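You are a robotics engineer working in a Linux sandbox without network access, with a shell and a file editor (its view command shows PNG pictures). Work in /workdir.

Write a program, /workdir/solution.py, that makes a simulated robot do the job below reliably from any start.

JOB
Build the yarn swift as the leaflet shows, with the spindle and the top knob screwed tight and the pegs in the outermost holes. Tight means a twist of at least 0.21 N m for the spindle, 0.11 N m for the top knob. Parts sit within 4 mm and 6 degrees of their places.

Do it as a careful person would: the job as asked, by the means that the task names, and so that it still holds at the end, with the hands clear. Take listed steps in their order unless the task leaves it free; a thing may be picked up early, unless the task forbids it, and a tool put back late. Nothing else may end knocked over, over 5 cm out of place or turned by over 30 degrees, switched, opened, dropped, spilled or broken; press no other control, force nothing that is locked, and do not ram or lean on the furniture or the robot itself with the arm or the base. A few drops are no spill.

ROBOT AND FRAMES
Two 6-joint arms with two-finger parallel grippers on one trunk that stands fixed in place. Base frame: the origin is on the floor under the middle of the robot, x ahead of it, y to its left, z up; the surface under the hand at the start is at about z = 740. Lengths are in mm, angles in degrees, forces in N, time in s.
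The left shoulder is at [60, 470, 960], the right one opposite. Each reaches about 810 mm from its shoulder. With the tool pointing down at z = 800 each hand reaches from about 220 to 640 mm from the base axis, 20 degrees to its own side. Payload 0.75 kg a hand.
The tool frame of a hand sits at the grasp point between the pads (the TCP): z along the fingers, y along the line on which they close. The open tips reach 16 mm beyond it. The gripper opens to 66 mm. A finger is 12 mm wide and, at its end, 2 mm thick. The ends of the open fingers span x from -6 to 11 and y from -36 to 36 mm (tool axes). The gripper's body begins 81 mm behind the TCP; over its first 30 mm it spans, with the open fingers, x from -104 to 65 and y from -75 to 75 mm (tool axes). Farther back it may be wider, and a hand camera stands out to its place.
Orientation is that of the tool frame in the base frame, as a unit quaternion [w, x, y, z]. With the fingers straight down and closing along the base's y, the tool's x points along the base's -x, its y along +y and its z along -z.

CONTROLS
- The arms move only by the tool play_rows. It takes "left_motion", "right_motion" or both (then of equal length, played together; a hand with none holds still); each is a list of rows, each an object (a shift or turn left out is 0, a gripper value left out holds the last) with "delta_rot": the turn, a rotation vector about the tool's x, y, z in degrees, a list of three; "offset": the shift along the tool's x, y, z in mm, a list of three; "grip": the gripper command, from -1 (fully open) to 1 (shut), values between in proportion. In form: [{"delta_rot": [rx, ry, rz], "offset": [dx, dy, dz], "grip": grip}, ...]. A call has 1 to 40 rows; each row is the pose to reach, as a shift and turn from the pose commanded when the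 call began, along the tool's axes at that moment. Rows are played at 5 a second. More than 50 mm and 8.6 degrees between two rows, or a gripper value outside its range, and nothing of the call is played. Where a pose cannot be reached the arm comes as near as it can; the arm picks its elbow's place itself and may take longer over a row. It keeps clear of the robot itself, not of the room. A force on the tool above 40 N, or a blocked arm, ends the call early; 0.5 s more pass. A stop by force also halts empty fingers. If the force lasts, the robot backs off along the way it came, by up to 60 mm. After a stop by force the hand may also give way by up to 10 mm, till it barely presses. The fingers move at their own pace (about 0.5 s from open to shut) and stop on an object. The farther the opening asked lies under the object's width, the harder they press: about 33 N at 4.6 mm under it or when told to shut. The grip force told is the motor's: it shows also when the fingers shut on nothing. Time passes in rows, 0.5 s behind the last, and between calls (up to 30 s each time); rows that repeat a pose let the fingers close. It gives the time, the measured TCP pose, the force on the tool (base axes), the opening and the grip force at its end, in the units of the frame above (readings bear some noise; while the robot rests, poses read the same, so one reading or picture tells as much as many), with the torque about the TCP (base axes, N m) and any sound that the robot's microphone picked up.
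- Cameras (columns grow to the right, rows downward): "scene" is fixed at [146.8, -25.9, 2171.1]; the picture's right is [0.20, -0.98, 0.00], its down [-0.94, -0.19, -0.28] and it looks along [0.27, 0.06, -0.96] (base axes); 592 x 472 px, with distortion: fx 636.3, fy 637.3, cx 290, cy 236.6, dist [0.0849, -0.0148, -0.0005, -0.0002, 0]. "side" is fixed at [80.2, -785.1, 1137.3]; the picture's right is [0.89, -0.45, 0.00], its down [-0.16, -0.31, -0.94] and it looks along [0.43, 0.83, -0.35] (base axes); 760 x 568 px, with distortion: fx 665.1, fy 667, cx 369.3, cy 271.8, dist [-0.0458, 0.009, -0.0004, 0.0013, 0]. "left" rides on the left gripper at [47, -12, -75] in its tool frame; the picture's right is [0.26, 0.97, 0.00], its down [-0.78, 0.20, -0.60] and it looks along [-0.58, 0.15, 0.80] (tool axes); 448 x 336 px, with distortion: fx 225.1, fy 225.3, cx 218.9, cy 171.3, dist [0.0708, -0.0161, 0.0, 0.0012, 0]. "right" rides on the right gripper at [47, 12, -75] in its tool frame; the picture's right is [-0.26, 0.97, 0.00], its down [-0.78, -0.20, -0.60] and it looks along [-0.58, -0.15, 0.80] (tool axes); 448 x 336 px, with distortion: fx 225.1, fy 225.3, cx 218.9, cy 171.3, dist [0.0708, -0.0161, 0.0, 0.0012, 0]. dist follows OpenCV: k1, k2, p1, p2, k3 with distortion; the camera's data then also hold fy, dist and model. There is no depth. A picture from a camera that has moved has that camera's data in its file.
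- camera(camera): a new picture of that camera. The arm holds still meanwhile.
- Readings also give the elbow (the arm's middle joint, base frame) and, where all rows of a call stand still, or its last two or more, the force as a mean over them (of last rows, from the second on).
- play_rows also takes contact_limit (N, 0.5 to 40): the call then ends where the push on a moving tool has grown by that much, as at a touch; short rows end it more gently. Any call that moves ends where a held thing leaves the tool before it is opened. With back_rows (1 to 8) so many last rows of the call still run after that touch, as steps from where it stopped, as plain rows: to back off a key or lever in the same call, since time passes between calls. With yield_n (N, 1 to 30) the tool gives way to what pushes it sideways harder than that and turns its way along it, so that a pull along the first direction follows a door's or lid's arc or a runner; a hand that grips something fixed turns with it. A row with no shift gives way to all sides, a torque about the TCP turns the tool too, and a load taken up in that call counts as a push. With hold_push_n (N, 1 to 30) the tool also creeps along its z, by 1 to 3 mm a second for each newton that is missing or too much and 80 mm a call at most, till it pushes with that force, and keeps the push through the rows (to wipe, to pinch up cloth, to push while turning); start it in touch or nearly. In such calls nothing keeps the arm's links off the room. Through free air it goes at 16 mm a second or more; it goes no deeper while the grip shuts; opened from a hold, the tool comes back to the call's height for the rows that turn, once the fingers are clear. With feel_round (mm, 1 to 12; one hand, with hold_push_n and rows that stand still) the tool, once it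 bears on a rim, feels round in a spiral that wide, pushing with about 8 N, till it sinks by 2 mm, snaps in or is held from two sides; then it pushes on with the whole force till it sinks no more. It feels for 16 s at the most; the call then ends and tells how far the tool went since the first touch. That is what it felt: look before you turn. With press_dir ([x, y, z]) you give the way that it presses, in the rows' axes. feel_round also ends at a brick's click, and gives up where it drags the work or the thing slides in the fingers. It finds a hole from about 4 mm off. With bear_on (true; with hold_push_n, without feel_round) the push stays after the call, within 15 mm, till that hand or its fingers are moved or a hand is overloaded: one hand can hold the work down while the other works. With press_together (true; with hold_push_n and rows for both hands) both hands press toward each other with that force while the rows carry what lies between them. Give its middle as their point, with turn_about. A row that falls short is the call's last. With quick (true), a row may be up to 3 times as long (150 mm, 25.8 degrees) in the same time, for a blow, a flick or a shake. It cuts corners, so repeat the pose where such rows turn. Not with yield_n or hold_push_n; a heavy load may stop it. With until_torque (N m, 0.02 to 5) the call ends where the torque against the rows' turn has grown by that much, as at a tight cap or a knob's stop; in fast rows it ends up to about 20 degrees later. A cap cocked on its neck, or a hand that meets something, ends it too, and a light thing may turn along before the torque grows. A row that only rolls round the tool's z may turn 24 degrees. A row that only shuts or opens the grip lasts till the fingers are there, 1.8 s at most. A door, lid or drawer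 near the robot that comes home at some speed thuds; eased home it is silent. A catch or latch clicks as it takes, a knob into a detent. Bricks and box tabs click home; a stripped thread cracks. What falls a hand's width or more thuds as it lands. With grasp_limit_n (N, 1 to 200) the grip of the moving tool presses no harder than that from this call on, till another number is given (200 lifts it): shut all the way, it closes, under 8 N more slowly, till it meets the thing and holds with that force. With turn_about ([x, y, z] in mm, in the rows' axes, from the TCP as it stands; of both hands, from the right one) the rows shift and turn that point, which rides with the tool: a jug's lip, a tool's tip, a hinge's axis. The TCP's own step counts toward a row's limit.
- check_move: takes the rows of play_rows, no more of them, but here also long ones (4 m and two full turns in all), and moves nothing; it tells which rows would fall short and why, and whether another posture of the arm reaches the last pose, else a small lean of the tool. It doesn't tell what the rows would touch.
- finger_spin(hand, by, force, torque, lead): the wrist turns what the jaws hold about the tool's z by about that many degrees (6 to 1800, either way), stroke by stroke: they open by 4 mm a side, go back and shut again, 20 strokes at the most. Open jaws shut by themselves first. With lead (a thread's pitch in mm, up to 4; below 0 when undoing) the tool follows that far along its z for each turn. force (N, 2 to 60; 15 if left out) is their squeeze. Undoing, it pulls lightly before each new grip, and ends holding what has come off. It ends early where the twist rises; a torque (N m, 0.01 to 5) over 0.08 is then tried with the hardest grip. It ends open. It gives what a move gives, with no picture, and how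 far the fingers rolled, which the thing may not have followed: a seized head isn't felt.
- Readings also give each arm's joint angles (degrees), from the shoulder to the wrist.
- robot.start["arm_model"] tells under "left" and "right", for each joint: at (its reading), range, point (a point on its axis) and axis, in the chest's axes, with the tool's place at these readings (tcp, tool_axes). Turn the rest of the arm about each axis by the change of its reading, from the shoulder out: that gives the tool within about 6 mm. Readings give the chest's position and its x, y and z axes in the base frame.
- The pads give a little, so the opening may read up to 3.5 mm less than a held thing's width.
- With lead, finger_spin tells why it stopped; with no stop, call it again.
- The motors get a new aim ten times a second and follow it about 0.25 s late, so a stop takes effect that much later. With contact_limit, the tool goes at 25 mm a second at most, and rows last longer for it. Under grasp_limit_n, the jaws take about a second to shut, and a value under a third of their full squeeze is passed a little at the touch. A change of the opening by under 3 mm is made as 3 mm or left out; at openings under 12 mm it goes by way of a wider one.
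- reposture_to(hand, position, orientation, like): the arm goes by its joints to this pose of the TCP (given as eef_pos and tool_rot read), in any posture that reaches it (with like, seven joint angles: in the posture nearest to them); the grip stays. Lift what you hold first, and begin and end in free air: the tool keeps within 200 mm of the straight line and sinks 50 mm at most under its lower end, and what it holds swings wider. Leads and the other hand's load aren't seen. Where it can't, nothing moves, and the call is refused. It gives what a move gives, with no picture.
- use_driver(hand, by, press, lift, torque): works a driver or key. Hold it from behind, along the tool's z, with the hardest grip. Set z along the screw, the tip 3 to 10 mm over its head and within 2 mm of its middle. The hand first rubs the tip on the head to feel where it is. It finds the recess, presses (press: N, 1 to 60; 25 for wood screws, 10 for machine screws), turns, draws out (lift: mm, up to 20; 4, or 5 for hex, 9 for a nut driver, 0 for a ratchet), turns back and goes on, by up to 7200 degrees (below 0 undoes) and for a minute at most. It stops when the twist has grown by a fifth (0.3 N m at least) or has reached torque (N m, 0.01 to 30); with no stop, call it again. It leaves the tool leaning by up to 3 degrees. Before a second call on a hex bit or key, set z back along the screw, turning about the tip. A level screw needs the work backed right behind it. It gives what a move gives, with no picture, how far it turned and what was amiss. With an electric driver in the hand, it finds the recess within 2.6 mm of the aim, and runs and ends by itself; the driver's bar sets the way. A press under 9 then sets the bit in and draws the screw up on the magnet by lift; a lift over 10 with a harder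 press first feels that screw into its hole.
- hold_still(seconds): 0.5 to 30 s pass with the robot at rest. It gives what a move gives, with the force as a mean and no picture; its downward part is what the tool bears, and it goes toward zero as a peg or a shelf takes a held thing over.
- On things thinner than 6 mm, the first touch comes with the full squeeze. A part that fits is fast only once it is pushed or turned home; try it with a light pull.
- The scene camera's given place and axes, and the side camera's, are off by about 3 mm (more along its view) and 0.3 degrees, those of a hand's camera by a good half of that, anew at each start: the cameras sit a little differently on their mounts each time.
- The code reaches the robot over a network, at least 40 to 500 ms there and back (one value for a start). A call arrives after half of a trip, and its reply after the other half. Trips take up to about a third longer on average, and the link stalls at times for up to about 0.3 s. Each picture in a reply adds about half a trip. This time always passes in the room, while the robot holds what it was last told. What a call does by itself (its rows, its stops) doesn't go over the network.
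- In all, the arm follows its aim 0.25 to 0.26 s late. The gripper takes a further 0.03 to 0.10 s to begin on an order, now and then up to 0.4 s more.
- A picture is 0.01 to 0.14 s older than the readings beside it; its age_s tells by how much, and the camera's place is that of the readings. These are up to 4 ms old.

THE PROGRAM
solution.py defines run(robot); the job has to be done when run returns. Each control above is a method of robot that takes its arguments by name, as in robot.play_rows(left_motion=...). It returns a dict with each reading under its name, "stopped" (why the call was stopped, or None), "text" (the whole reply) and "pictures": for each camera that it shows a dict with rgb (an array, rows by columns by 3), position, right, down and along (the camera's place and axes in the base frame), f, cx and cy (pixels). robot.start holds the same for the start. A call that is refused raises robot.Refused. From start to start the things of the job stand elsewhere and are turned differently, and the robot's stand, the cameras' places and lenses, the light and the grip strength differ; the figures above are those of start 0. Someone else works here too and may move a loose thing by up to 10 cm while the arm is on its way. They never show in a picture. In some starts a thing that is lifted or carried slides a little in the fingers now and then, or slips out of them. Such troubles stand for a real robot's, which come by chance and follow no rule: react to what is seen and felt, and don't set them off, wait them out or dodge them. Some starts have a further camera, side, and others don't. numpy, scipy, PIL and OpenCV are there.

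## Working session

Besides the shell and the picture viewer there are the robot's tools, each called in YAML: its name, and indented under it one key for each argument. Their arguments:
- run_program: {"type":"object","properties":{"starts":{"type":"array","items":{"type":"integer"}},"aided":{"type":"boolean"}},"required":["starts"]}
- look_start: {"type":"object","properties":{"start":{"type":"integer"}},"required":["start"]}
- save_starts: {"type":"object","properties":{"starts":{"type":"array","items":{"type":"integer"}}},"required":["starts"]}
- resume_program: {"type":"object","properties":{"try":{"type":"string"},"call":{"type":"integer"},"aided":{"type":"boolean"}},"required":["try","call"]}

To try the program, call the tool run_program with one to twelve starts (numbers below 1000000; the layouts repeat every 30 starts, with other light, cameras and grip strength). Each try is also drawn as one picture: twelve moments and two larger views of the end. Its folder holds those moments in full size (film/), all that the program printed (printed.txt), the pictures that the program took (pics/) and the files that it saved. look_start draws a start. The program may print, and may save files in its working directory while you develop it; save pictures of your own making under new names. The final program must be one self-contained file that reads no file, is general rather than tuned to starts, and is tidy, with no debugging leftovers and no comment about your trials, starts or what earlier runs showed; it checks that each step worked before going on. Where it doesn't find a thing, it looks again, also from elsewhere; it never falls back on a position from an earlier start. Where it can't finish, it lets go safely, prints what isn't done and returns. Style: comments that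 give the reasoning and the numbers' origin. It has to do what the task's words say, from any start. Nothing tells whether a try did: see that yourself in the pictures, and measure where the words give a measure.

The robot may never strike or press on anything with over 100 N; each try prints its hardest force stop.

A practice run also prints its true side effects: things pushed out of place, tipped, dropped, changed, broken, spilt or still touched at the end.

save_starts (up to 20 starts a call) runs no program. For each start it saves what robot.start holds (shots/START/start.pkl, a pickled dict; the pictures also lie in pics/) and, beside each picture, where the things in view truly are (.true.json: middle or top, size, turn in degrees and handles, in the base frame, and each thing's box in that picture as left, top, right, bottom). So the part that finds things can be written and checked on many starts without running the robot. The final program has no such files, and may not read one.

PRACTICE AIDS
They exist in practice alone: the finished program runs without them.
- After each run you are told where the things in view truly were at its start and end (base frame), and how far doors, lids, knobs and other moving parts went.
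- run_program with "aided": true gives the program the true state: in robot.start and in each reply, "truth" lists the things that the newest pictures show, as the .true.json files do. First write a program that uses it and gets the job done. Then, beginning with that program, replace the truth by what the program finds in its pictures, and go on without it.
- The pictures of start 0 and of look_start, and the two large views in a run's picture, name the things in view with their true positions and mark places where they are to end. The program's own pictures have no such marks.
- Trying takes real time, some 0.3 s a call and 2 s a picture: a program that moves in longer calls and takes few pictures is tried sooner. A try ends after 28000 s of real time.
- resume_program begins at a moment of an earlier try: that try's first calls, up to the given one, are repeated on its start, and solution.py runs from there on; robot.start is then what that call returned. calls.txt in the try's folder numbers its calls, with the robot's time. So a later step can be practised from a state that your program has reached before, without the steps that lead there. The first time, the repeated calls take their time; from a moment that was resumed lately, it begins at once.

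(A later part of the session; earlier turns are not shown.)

View /workdir/v/a.png

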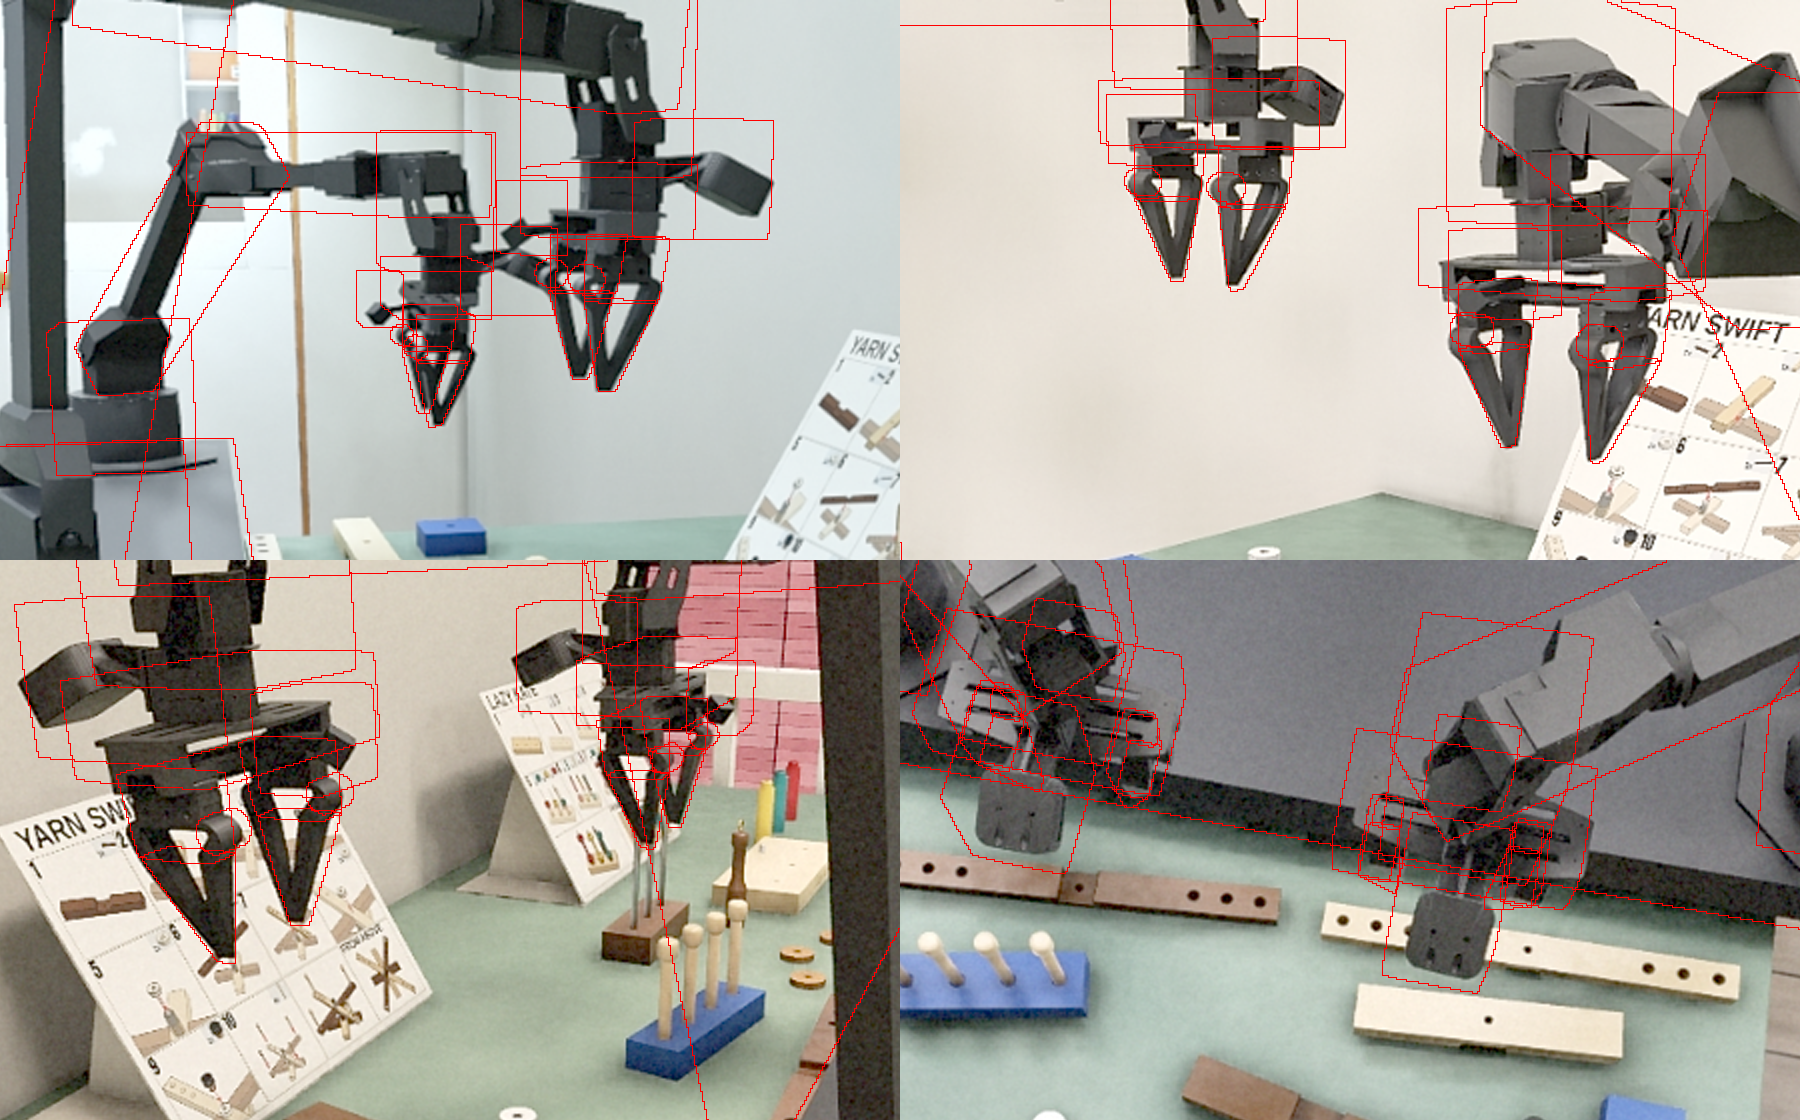

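```bash
cd /workdir && ls -la . src runs && wc -l src/*.py && cat src/a_geometry.py
```

```text
.:
total 328
drwxr-xr-x  8 agent agent   4096 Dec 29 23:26 .
drwxr-xr-x 22 root  root    4096 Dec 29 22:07 ..
-rw-r--r--  1 agent agent 103822 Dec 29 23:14 ba.pkl
-rw-r--r--  1 agent agent   3917 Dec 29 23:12 ba.py
-rw-r--r--  1 agent agent    324 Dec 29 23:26 build.py
-rw-r--r--  1 agent agent   1451 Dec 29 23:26 devtools.py
-rw-r--r--  1 agent agent   2819 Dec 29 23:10 fingfit.py
-rw-r--r--  1 agent agent   8161 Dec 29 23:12 fitter.py
-rw-r--r--  1 agent agent   3894 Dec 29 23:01 geo.py
-rw-r--r--  1 agent agent   2588 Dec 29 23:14 kfit.py
-rw-r--r--  1 agent agent   1032 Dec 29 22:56 kin.py
-rw-r--r--  1 agent agent  36324 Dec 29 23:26 lib.py
-rw-r--r--  1 agent agent   1943 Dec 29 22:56 lib0.py
-rw-r--r--  1 agent agent    898 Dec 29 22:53 mont.py
drwxr-xr-x  2 agent agent   4096 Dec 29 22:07 pics
-rw-r--r--  1 agent agent   1006 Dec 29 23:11 pnp.py
-rw-r--r--  1 agent agent  37907 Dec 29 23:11 pnp0.pkl
drwxr-xr-x  7 agent agent   4096 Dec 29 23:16 runs
-rw-r--r--  1 agent agent   1236 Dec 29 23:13 shapes.py
drwxr-xr-x 32 agent agent   4096 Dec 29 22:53 shots
-rw-r--r--  1 agent agent  36324 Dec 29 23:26 solution.py
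drwxr-xr-x  2 agent agent   4096 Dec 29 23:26 src
drwxr-xr-x  3 agent agent   4096 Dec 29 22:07 start0
-rw-r--r--  1 agent agent   1728 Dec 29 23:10 t1.py
-rw-r--r--  1 agent agent   1507 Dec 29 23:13 t2.py
-rw-r--r--  1 agent agent   1509 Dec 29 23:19 t3.py
-rw-r--r--  1 agent agent    553 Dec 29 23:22 t4.py
-rw-r--r--  1 agent agent    606 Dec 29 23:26 t5.py
-rw-r--r--  1 agent agent    347 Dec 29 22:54 tr.py
-rw-r--r--  1 agent agent    949 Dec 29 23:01 tw.py
drwxr-xr-x  2 agent agent   4096 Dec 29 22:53 v

runs:
total 28
drwxr-xr-x 7 agent agent 4096 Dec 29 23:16 .
drwxr-xr-x 8 agent agent 4096 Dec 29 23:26 ..
drwxr-xr-x 4 agent agent 4096 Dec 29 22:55 003_start0
drwxr-xr-x 4 agent agent 4096 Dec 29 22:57 004_start0
drwxr-xr-x 4 agent agent 4096 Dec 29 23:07 005_start0
drwxr-xr-x 4 agent agent 4096 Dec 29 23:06 005_start12
drwxr-xr-x 4 agent agent 4096 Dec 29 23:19 006_start0

src:
total 48
drwxr-xr-x 2 agent agent  4096 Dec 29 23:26 .
drwxr-xr-x 8 agent agent  4096 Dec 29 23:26 ..
-rw-r--r-- 1 agent agent  7756 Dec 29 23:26 a_geometry.py
-rw-r--r-- 1 agent agent 14821 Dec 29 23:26 b_vision.py
-rw-r--r-- 1 agent agent  5769 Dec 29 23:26 c_world.py
-rw-r--r-- 1 agent agent  7980 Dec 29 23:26 d_arm.py
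  193 src/a_geometry.py
  257 src/b_vision.py
  139 src/c_world.py
  155 src/d_arm.py
  744 total
import itertools
import math

import cv2
import numpy as np
from scipy.spatial import ConvexHull
from scipy.spatial.transform import Rotation

# Lengths are in mm, angles in degrees, poses are 4 x 4 matrices in the base frame.

# ---------------------------------------------------------------- geometry

UP = np.array([0.0, 0.0, 1.0])


def rot(vector):
    return cv2.Rodrigues(np.radians(np.asarray(vector, float)))[0]


def rotvec(matrix):
    return np.degrees(Rotation.from_matrix(matrix).as_rotvec())


def pose(place=(0, 0, 0), axes=np.eye(3)):
    result = np.eye(4)
    result[:3, :3], result[:3, 3] = axes, place
    return result


def spin(angle):
    return pose(axes=rot([0, 0, angle]))


def inverse(T):
    return pose(-T[:3, :3].T @ T[:3, 3], T[:3, :3].T)


def apply(T, points):
    return np.asarray(points, float) @ T[:3, :3].T + T[:3, 3]


def raised(T, height):
    return pose(UP * height) @ T


def nudge(T, step, about):
    """T shifted by step[:3] and turned by the rotation vector step[3:] about a point."""
    turn = rot(step[3:])
    return pose(about + step[:3] - turn @ about, turn) @ T


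def unit(v):
    return v / np.linalg.norm(v, axis=-1, keepdims=True)


def norm(v):
    return float(np.linalg.norm(v))


def heading(v):
    return math.degrees(math.atan2(v[1], v[0]))


def bearing(angle):
    return rot([0, 0, angle])[:, 0]


def wrap(angle, period=360):
    return (angle + period / 2) % period - period / 2


def tilt(T):
    return math.degrees(math.acos(np.clip(T[2, 2], -1, 1)))


TABLE, DARK, LIGHT, WHITE, BLACK, BLUE, BRASS, STEEL, HOLE, ROBOT, OTHER = range(11)


class Solid:
    """A convex body of one material. One that is not `traced` only hides and obstructs."""

    def __init__(self, corners, material, traced=True):
        corners = np.array(corners, float)
        self.corners = corners[ConvexHull(corners).vertices]
        self.material, self.traced = material, traced
        hull = ConvexHull(self.corners)
        planes, face = np.unique(np.round(hull.equations, 5) + 0.0, axis=0, return_inverse=True)
        face = face.ravel()
        self.normals, self.offsets = planes[:, :3], planes[:, 3]
        # Each edge: its two corners and the two faces that meet in it.
        self.edges = np.array([(tri[k - 1], tri[k - 2], face[i], face[near[k]])
                               for i, (tri, near) in enumerate(zip(hull.simplices, hull.neighbors))
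                               for k in range(3) if face[i] < face[near[k]]])
        self.mid = (self.corners.min(0) + self.corners.max(0)) / 2
        self.radius = np.linalg.norm(self.corners - self.mid, axis=1).max()


def box(xs, ys, zs, material, traced=True):
    return Solid(list(itertools.product(xs, ys, zs)), material, traced)


def lathe(profile, material, x=0, traced=True):
    """A turned body about z, from (diameter, height) pairs."""
    angles = np.arange(24) * np.pi / 12
    return Solid([(x + d / 2 * math.cos(a), d / 2 * math.sin(a), z) for d, z in profile for a in angles],
                 material, traced)


def cylinder(diameter, z0, z1, material, x=0, traced=True):
    return lathe([(diameter, z0), (diameter, z1)], material, x, traced)


def hole(diameter, z, x=0):
    return cylinder(diameter, z - 0.02, z + 0.02, HOLE, x)


def lap_bar(length, width, height, material, notch_up, peg_holes=()):
    """A bar with a half-lap notch, 1.6 mm wider than the bar, and a 9 mm hole in its middle."""
    ys, notch = (-width / 2, width / 2), width / 2 + 0.8
    zs = (0, height / 2) if notch_up else (height / 2, height)
    return ([box((-length / 2, -notch), ys, (0, height), material),
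             box((notch, length / 2), ys, (0, height), material),
             box((-notch, notch), ys, zs, material), hole(9, zs[1])]
            + [hole(12.5, height, side * x) for x in peg_holes for side in (-1, 1)])


# The kit, measured in close hand-camera pictures. A part's origin is the middle of its underside.
PEG_HOLES = (115, 148, 181)
SHAPES = {
    "base bar": lap_bar(250, 44, 24, DARK, True),
    "foot bar": lap_bar(250, 44, 24, LIGHT, False),
    "dark arm": lap_bar(400, 34, 18, DARK, True, PEG_HOLES),
    "light arm": lap_bar(400, 34, 18, LIGHT, False, PEG_HOLES),
    "spindle": [cylinder(8, 0, 20, STEEL), cylinder(29.5, 20, 42, BRASS), cylinder(8, 42, 106, STEEL)],
    "spacer": [cylinder(26, 0, 20, BLACK)],
    "washer": [cylinder(32, 0, 8, WHITE), hole(9, 8)],
    "knob": [cylinder(16, 0, 12, BRASS), cylinder(29.5, 12, 24, BLACK)],
    "peg": [cylinder(12, 0, 96, LIGHT), lathe([(12, 96), (19, 103.5), (19, 115), (14, 118)], LIGHT)],
    "peg block": [box((-95, 95), (-28, 28), (0, 30), BLUE)],
    "spindle block": [box((-35, 35), (-35, 35), (0, 28), BLUE), hole(10, 28)],
    # The sheet leans back from its lower edge, which runs along x; its stand lies behind it.
    "leaflet": [Solid([(x, y + d, z) for x in (-210, 210) for y, z in ((0, 0), (186, 265)) for d in (0, 2)], WHITE),
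                Solid([(x, y, z) for x in (-210, 210) for y, z in ((4, 0), (193, 0), (188, 260))], WHITE, False)],
}
BARS = ("base bar", "foot bar", "dark arm", "light arm")
BLOCK_PEGS = (-72, -24, 24, 72)      # where the pegs stand along their block, 8 mm above the table
TABLE_Z = 740.0


def finger_shape(side):
    """One finger, its pad in the plane y = 0, as triangulated in the hand camera's pictures."""
    blade = ([(x, side * y, 16) for x in (-1.4, 8.3) for y in (0, 2.2)]
             + [(x, side * y, -42) for x in (-20, 20.3) for y in (5.2, 26)])
    knuckle = [(22 + 9.2 * math.cos(a), side * y, -55 + 9.2 * math.sin(a))
               for a in np.radians(np.arange(0, 360, 45)) for y in (5.5, 23)]
    root = [(x, side * y, z) for x, z in ((-21, -42), (20, -42), (-28, -81), (20, -81)) for y in (5.5, 26)]
    return [Solid(blade, ROBOT), Solid(knuckle, ROBOT, False), Solid(root, ROBOT, False)]


FINGERS = {side: finger_shape(side) for side in (-1, 1)}
# The gripper's body within the spans that its data give: the finger rails, the mount on the -x side,
# the hand camera on the +x side and the wrist.
HAND_BODY = [box((-38, 38), (-75, 75), (-125, -81), ROBOT, False),
             box((-104, -30), (-30, 30), (-155, -81), ROBOT, False),
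             box((30, 65), (-26, 26), (-115, -70), ROBOT, False),
             box((-45, 45), (-45, 45), (-235, -120), ROBOT, False)]
ARM_LINK = box((-35, 35), (-35, 35), (-30, 335), ROBOT, False)
# The robot's deck overhangs the table's near edge; each shoulder stands on a turret.
DECK = [box((-350, 181), (-610, 610), (780, 835), ROBOT, False)] + [
    box((-15, 135), (y - 75, y + 75), (835, 990), ROBOT, False) for y in (-470, 470)]


class Bodies:
    """Posed solids, for clearance checks."""

    def __init__(self, items):
        items = [(s, T) for s, T in items if s.material != HOLE]
        self.corners = [apply(T, s.corners) for s, T in items]
        self.normals = [s.normals @ T[:3, :3].T for s, T in items]
        self.offsets = [s.offsets - n @ T[:3, 3] for (s, T), n in zip(items, self.normals)]
        self.low = np.array([c.min(0) for c in self.corners]).reshape(-1, 3)
        self.high = np.array([c.max(0) for c in self.corners]).reshape(-1, 3)

    def gap(self, other, limit):
        """A lower bound, by separating faces, of the distance between two sets; `limit` at the most."""
        apart = np.maximum(self.low[:, None] - other.high, other.low - self.high[:, None]).max(2)
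        for i, j in zip(*np.nonzero(apart < limit)):
            limit = min(limit, max(apart[i, j],
                                   (other.corners[j] @ self.normals[i].T + self.offsets[i]).min(0).max(),
                                   (self.corners[i] @ other.normals[j].T + other.offsets[j]).min(0).max()))
        return limit
```

```bash
cd /workdir && cat src/b_vision.py
```

```text
# ---------------------------------------------------------------- pictures

# Each material's colour over the table's colour in the same picture (which cancels light and colour cast),
# the range that shade and highlight scale it by, and its scatter as a share of its brightness.
PALETTE = {TABLE: ((1.0, 1.0, 1.0), 0.15, 1.5, 0.035),
           DARK: ((0.92, 0.48, 0.34), 0.3, 1.5, 0.06),
           LIGHT: ((1.9, 1.45, 1.3), 0.45, 1.35, 0.04),
           WHITE: ((2.05, 1.8, 2.15), 0.5, 1.3, 0.03),
           BLACK: ((0.3, 0.25, 0.28), 0.0, 1.8, 0.05),
           BLUE: ((0.42, 0.56, 1.3), 0.25, 1.5, 0.08),
           BRASS: ((1.25, 0.75, 0.28), 0.3, 1.9, 0.07)}
TABLE_GREEN = np.array([118.0, 142.0, 118.0])


def table_colour(rgb):
    """The colour of the well-lit part of the green table."""
    red, green, blue = colours = cv2.blur(rgb, (5, 5))[::3, ::3].reshape(-1, 3).T.astype(float)
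    colours = colours.T[(green > 1.06 * red) & (green > 1.02 * blue) & (green > 60) & (blue > 0.65 * green)]
    if len(colours) < 100:
        return TABLE_GREEN
    return np.median(colours[colours[:, 1] >= np.percentile(colours[:, 1], 40)], 0)


def classify(rgb):
    """For each material, the chance that a pixel shows it."""
    table, colour = table_colour(rgb), cv2.GaussianBlur(rgb.astype(np.float32), (0, 0), 0.6)
    chance = np.zeros((OTHER + 1,) + rgb.shape[:2], np.float32)
    for material, (ratio, dimmest, brightest, scatter) in PALETTE.items():
        typical = (table * ratio).astype(np.float32)
        shade = np.clip(colour @ typical / (typical @ typical), dimmest, brightest)
        miss = colour - np.minimum(shade[..., None] * typical, 255)
        spread = 2.5 + scatter * shade * norm(typical)
        chance[material] = (1 + (miss * miss).sum(-1) / spread ** 2 / 4) ** -3 / (20 * scatter) ** 2
    chance[OTHER] = 0.002
    chance /= chance.sum(0)
    chance[ROBOT] = chance[BLACK]
    # Steel mirrors its surroundings: it is whatever has no colour of its own.
    chance[STEEL] = chance[WHITE] + chance[BLACK] + chance[OTHER]
    return chance


def sample(image, pixels):
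    pixels = pixels.astype(np.float32)
    return cv2.remap(image, pixels[..., 0], pixels[..., 1], cv2.INTER_LINEAR, borderMode=cv2.BORDER_REPLICATE)


def camera_pose(picture):
    u, _, v = np.linalg.svd(np.array([picture["right"], picture["down"], picture["along"]], float).T)
    return pose(picture["position"], u @ v)


class View:
    """A picture, its lens, and the frame of the camera that took it."""

    def __init__(self, picture, camera):
        self.camera, self.rgb = camera, np.ascontiguousarray(picture["rgb"])
        self.focal = np.array([picture["f"], picture.get("fy", picture["f"])])
        self.centre = np.array([picture["cx"], picture["cy"]])
        self.dist = np.array(picture.get("dist", np.zeros(5)), float)
        self.size = np.array(self.rgb.shape[1::-1])
        self.colour = self.rgb.astype(np.float32)
        self.grey, self.chance = self.colour.mean(2), classify(self.rgb)

    def pixel(self, points):
        """Pixels of points given in the camera's frame."""
        x, y = np.moveaxis(points[..., :2] / np.maximum(points[..., 2:], 1e-3), -1, 0)
        k1, k2, p1, p2, k3 = self.dist
        r2 = np.minimum(x * x + y * y, 2.2)        # the lens polynomial holds only inside the picture
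        gain = 1 + r2 * (k1 + r2 * (k2 + r2 * k3))
        return np.stack([x * gain + 2 * p1 * x * y + p2 * (r2 + 2 * x * x),
                         y * gain + 2 * p2 * x * y + p1 * (r2 + 2 * y * y)], -1) * self.focal + self.centre

    def project(self, points):
        return self.pixel(apply(inverse(self.camera.pose), points))

    def shows(self, pixels):
        return ((pixels > 3) & (pixels < self.size - 4)).all(-1)

    def mask(self, items):
        """The pixels that posed solids cover."""
        image, to_camera = np.zeros(self.rgb.shape[:2], np.uint8), inverse(self.camera.pose)
        share = np.linspace(0, 1, 12)[:, None, None]
        for solid, T in items:
            corners = apply(to_camera @ T, solid.corners)
            points = (corners[solid.edges[:, 0]] * share + corners[solid.edges[:, 1]] * (1 - share)).reshape(-1, 3)
            points = points[points[:, 2] > 5]
            if len(points) > 2:
                cv2.fillConvexPoly(image, cv2.convexHull(np.round(self.pixel(points)).astype(np.int32)), 1)
        return image


def first_hits(items, rays):
    """For rays from the camera, the index of the first solid that each meets, or -1."""
    depth, hit, directions = np.full(len(rays), np.inf), np.full(len(rays), -1), unit(rays)
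    for i, (solid, T) in enumerate(items):
        mid = apply(T, solid.mid)
        near = mid @ mid - solid.radius ** 2
        k = np.nonzero(directions @ mid > math.sqrt(near))[0] if near > 0 else np.arange(len(rays))
        if len(k):
            normals = solid.normals @ T[:3, :3].T
            slope = rays[k] @ normals.T
            reach = (normals @ T[:3, 3] - solid.offsets) / np.where(np.abs(slope) < 1e-12, 1e-12, slope)
            enter = np.where(slope <= -1e-12, reach, 0).max(1)
            met = (enter < np.where(slope > -1e-12, reach, np.inf).min(1)) & (enter < depth[k])
            depth[k[met]], hit[k[met]] = enter[met], i
    return hit


class Outline:
    """Points 4 px apart on the visible edges at which a thing meets another material."""

    def __init__(self, view, things, screens):
        camera = view.camera.pose
        to_camera = inverse(camera)
        items = [(s, to_camera @ T) for thing in things for s, T in thing.items()]
        owners = np.array([i for i, thing in enumerate(things) for _ in thing.solids])
        pieces = []
        for i, (solid, T) in enumerate(items):
            if solid.traced:
                facing = solid.normals @ inverse(T)[:3, 3] + solid.offsets > 0
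                rim = solid.edges[facing[solid.edges[:, 2]] != facing[solid.edges[:, 3]]]
                corners = apply(T, solid.corners)
                pieces.append((corners[rim[:, 0]], corners[rim[:, 1]], np.full(len(rim), i),
                               np.tile(apply(T, solid.corners.mean(0)), (len(rim), 1))))
        items += [(s, to_camera @ T) for s, T in screens]
        a, b, source, mid = map(np.concatenate, zip(*pieces))
        ahead = np.maximum(a[:, 2], b[:, 2]) > 16
        a, b, source, mid = a[ahead], b[ahead], source[ahead], mid[ahead]
        for end, other in ((a, b), (b, a)):            # cut the edges off 15 mm before the lens
            k = end[:, 2] < 15
            end[k] += (other[k] - end[k]) * ((15 - end[k, 2]) / (other[k, 2] - end[k, 2]))[:, None]
        length = np.linalg.norm(a[:, :2] / a[:, 2:] - b[:, :2] / b[:, 2:], axis=1) * view.focal[0] / 4
        count = np.where(length > 0.08, np.ceil(length), 0).astype(int)
        edge = np.repeat(np.arange(len(count)), count)
        along = (np.arange(len(edge)) - np.repeat(np.cumsum(count) - count, count) + 0.5) / count[edge]
        along = along * a[edge, 2] / (along * a[edge, 2] + (1 - along) * b[edge, 2])
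        points = a[edge] + (b[edge] - a[edge]) * along[:, None]
        k = view.shows(view.pixel(points))
        points, edge = points[k], edge[k]
        # Rays just inside and outside the edge tell whether it can be seen, and against what.
        outward = unit(np.cross(a[edge], b[edge]))
        outward *= -np.sign((outward * mid[edge]).sum(1))[:, None] * points[:, 2:] / view.focal[0]
        rays = np.vstack([points + px * outward for px in (-0.7, 1.0, 2.5)])
        hits = first_hits(items, rays / rays[:, 2:]).reshape(3, -1)
        materials = np.array([s.material for s, _ in items] + [TABLE])
        inner, outer = materials[source[edge]], materials[hits[1]]
        k = ((hits[0] == source[edge]) & (inner != outer) & (outer == materials[hits[2]]) & (outer != ROBOT)
             & ~((inner == ROBOT) & (outer == BLACK)))
        points, edge, outward, self.inner = points[k], edge[k], outward[k], inner[k]
        self.pixels = view.pixel(points)
        normals = unit(view.pixel(points + 0.01 * unit(b[edge] - a[edge])) - self.pixels) @ [[0, -1], [1, 0]]
        self.normals = normals * np.sign((normals * (view.pixel(points + outward) - self.pixels)).sum(1))[:, None]
        gain = np.stack([((view.pixel(points + 0.01 * axis) - self.pixels) * self.normals).sum(1) * 100
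                         for axis in np.eye(3)], 1) @ camera[:3, :3].T
        # How far each point moves across its edge, in px, for a twist about the base frame's origin.
        self.lever = np.c_[gain, np.radians(np.cross(apply(camera, points), gain))]
        self.owner, self.share = owners[source[edge]], length[edge] / count[edge]

    def inside(self, view, pixels):
        """For a row of pixels at each point, the chance that they lie on the edge's inner side."""
        chance = np.zeros(pixels.shape[:2], np.float32)
        for material in set(self.inner):
            k = self.inner == material
            if material == HOLE:
                grey = sample(view.grey, pixels[k])
                chance[k] = np.clip((0.85 - grey / (np.percentile(grey, 80, axis=1)[:, None] + 1)) / 0.35, 0, 1)
            else:
                chance[k] = sample(view.chance[material], pixels[k])
        return chance

    def best_shift(self, view, chosen, reach):
        """The shift in the picture that lays the chosen points best on their edges, and its score."""
        steps = np.arange(-reach, reach + 1, 2.0)
        shifts = np.stack(np.meshgrid(steps, steps), -1).reshape(-1, 2)
        inner, outer = (self.inside(view, (self.pixels + px * self.normals)[:, None] + shifts) for px in (-2.5, 2.5))
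        score = (self.share * chosen * (self.inner != HOLE)) @ (inner * (1 - outer))
        score /= 1 + 0.3 * (shifts ** 2).sum(1) / reach ** 2
        return shifts[score.argmax()], score.max()

    def measure(self, view, reach):
        """How far outward, within `reach` px, the picture has each edge, and how clear it is (0 to 1)."""
        steps = np.arange(-reach - 3, reach + 3.01, 0.5)
        pixels = self.pixels[:, None] + self.normals[:, None] * steps[None, :, None]
        along = 0.8 * (self.normals @ [[0, -1], [1, 0]])[:, None]
        colour = (sample(view.colour, pixels + along) + sample(view.colour, pixels - along)) / 2
        chance, n, rows = self.inside(view, pixels), len(steps) - 12, np.arange(len(pixels))
        inner, outer = (sum(chance[:, first + i:first + i + n] for i in range(5)) / 5 for first in (0, 8))
        match, steps = inner * (1 - outer), steps[6:6 + n]
        slope = np.linalg.norm(colour[:, 7:7 + n] - colour[:, 5:5 + n], axis=2)
        best = (match * np.sqrt(slope) / (1 + (steps / reach) ** 2)).argmax(1)
        # The middle of the colour's change, 2 px to either side, places the edge to a fraction of a pixel.
        profile = np.stack([colour[rows, best + i] for i in range(2, 11)], 1)
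        change = profile[:, -1] - profile[:, 0]
        rise = np.maximum((np.diff(profile, axis=1) * change[:, None]).sum(2), 0) ** 2
        offset = steps[best] + rise @ (np.arange(8) * 0.5 - 1.75) / (rise.sum(1) + 1e-9)
        contrast = np.linalg.norm(change, axis=1)
        return offset, np.clip((match[rows, best] - 0.15) / 0.4, 0, 1) * np.clip((contrast - 6) / 20, 0, 1)


class Plan:
    """A picture redrawn as a plan of a part of the table, to search it for shapes."""
    CELL = 2.5

    def __init__(self, view, low, high, screens):
        self.view, self.low = view, np.array(low, float)
        xs, ys = (np.arange(a, b, self.CELL) for a, b in zip(low, high))
        self.cells = np.stack(np.meshgrid(xs, ys, indexing="ij"), -1)
        self.open = 1 - cv2.dilate(view.mask(screens), np.ones((3, 3))).astype(np.float32)

    def layer(self, image, height):
        """The image as it falls on a level plane, and which of its cells are in view."""
        pixels = self.view.project(np.dstack([self.cells, np.full(self.cells.shape[:2], TABLE_Z + height)]))
        seen = (sample(self.open, pixels) * self.view.shows(pixels)).astype(np.float32)
        return sample(image, pixels) * seen, seen

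    def search(self, solids, rest, period, count):
        """The best poses, with scores up to 1, for solids that lie on the table in the attitude `rest`."""
        solids = [s for s in solids if s.traced and s.material != HOLE]
        corners = [apply(rest, s.corners) for s in solids]
        extent = max(np.linalg.norm(c[:, :2], axis=1).max() for c in corners)
        half = int((extent + 16) / self.CELL) + 1
        height = 0.75 * max(c[:, 2].max() for c in corners)
        materials = {s.material for s in solids}
        layers = {m: self.layer(self.view.chance[m], height)[0] for m in materials}
        table, seen = self.layer(self.view.chance[TABLE], height)
        best, best_yaw = np.zeros(seen.shape), np.zeros(seen.shape)

        def mean(layer, kernel):
            # Hidden cells count as a weak vote against, so that a half hidden part still scores.
            visible = cv2.filter2D(seen, -1, kernel, borderType=cv2.BORDER_CONSTANT)
            return cv2.filter2D(layer, -1, kernel, borderType=cv2.BORDER_CONSTANT) / (0.8 * visible + 0.2 * kernel.sum())

        # The step in yaw moves the shape's ends by 8 mm.
        for yaw in np.linspace(0, period, int(math.radians(period) * extent / 8) + 1, endpoint=False):
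            masks = {m: np.zeros((2 * half + 1,) * 2, np.float32) for m in materials}
            for solid, points in zip(solids, corners):
                cells = apply(spin(yaw), points)[:, 1::-1] / self.CELL + half
                for material, mask in masks.items():
                    if material == solid.material or solid is solids[-1] and solid.material != STEEL:
                        cv2.fillConvexPoly(mask, cv2.convexHull(np.round(cells * 16).astype(np.int32)),
                                           float(material == solid.material), 8, 4)
            masks = {m: mask for m, mask in masks.items() if mask.sum() > 8}
            near, far = (cv2.dilate(sum(masks.values()), cv2.getStructuringElement(cv2.MORPH_ELLIPSE, (n, n))) > 0
                         for n in (5, 11))
            ring = (far & ~near).astype(np.float32)
            score = np.mean([mean(layers[m], mask) - mean(layers[m], ring) for m, mask in masks.items()], 0)
            score *= np.clip(mean(table, ring) / 0.4, 0, 1)
            best_yaw[score > best] = yaw
            best = np.maximum(best, score)
        found = []
        for _ in range(count):
            i, j = np.unravel_index(best.argmax(), best.shape)
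            found.append((best[i, j], pose([*self.cells[i, j], TABLE_Z]) @ spin(best_yaw[i, j]) @ rest))
            best[np.linalg.norm(self.cells - self.cells[i, j], axis=2) < max(22, extent / 2)] = 0
        return found
```

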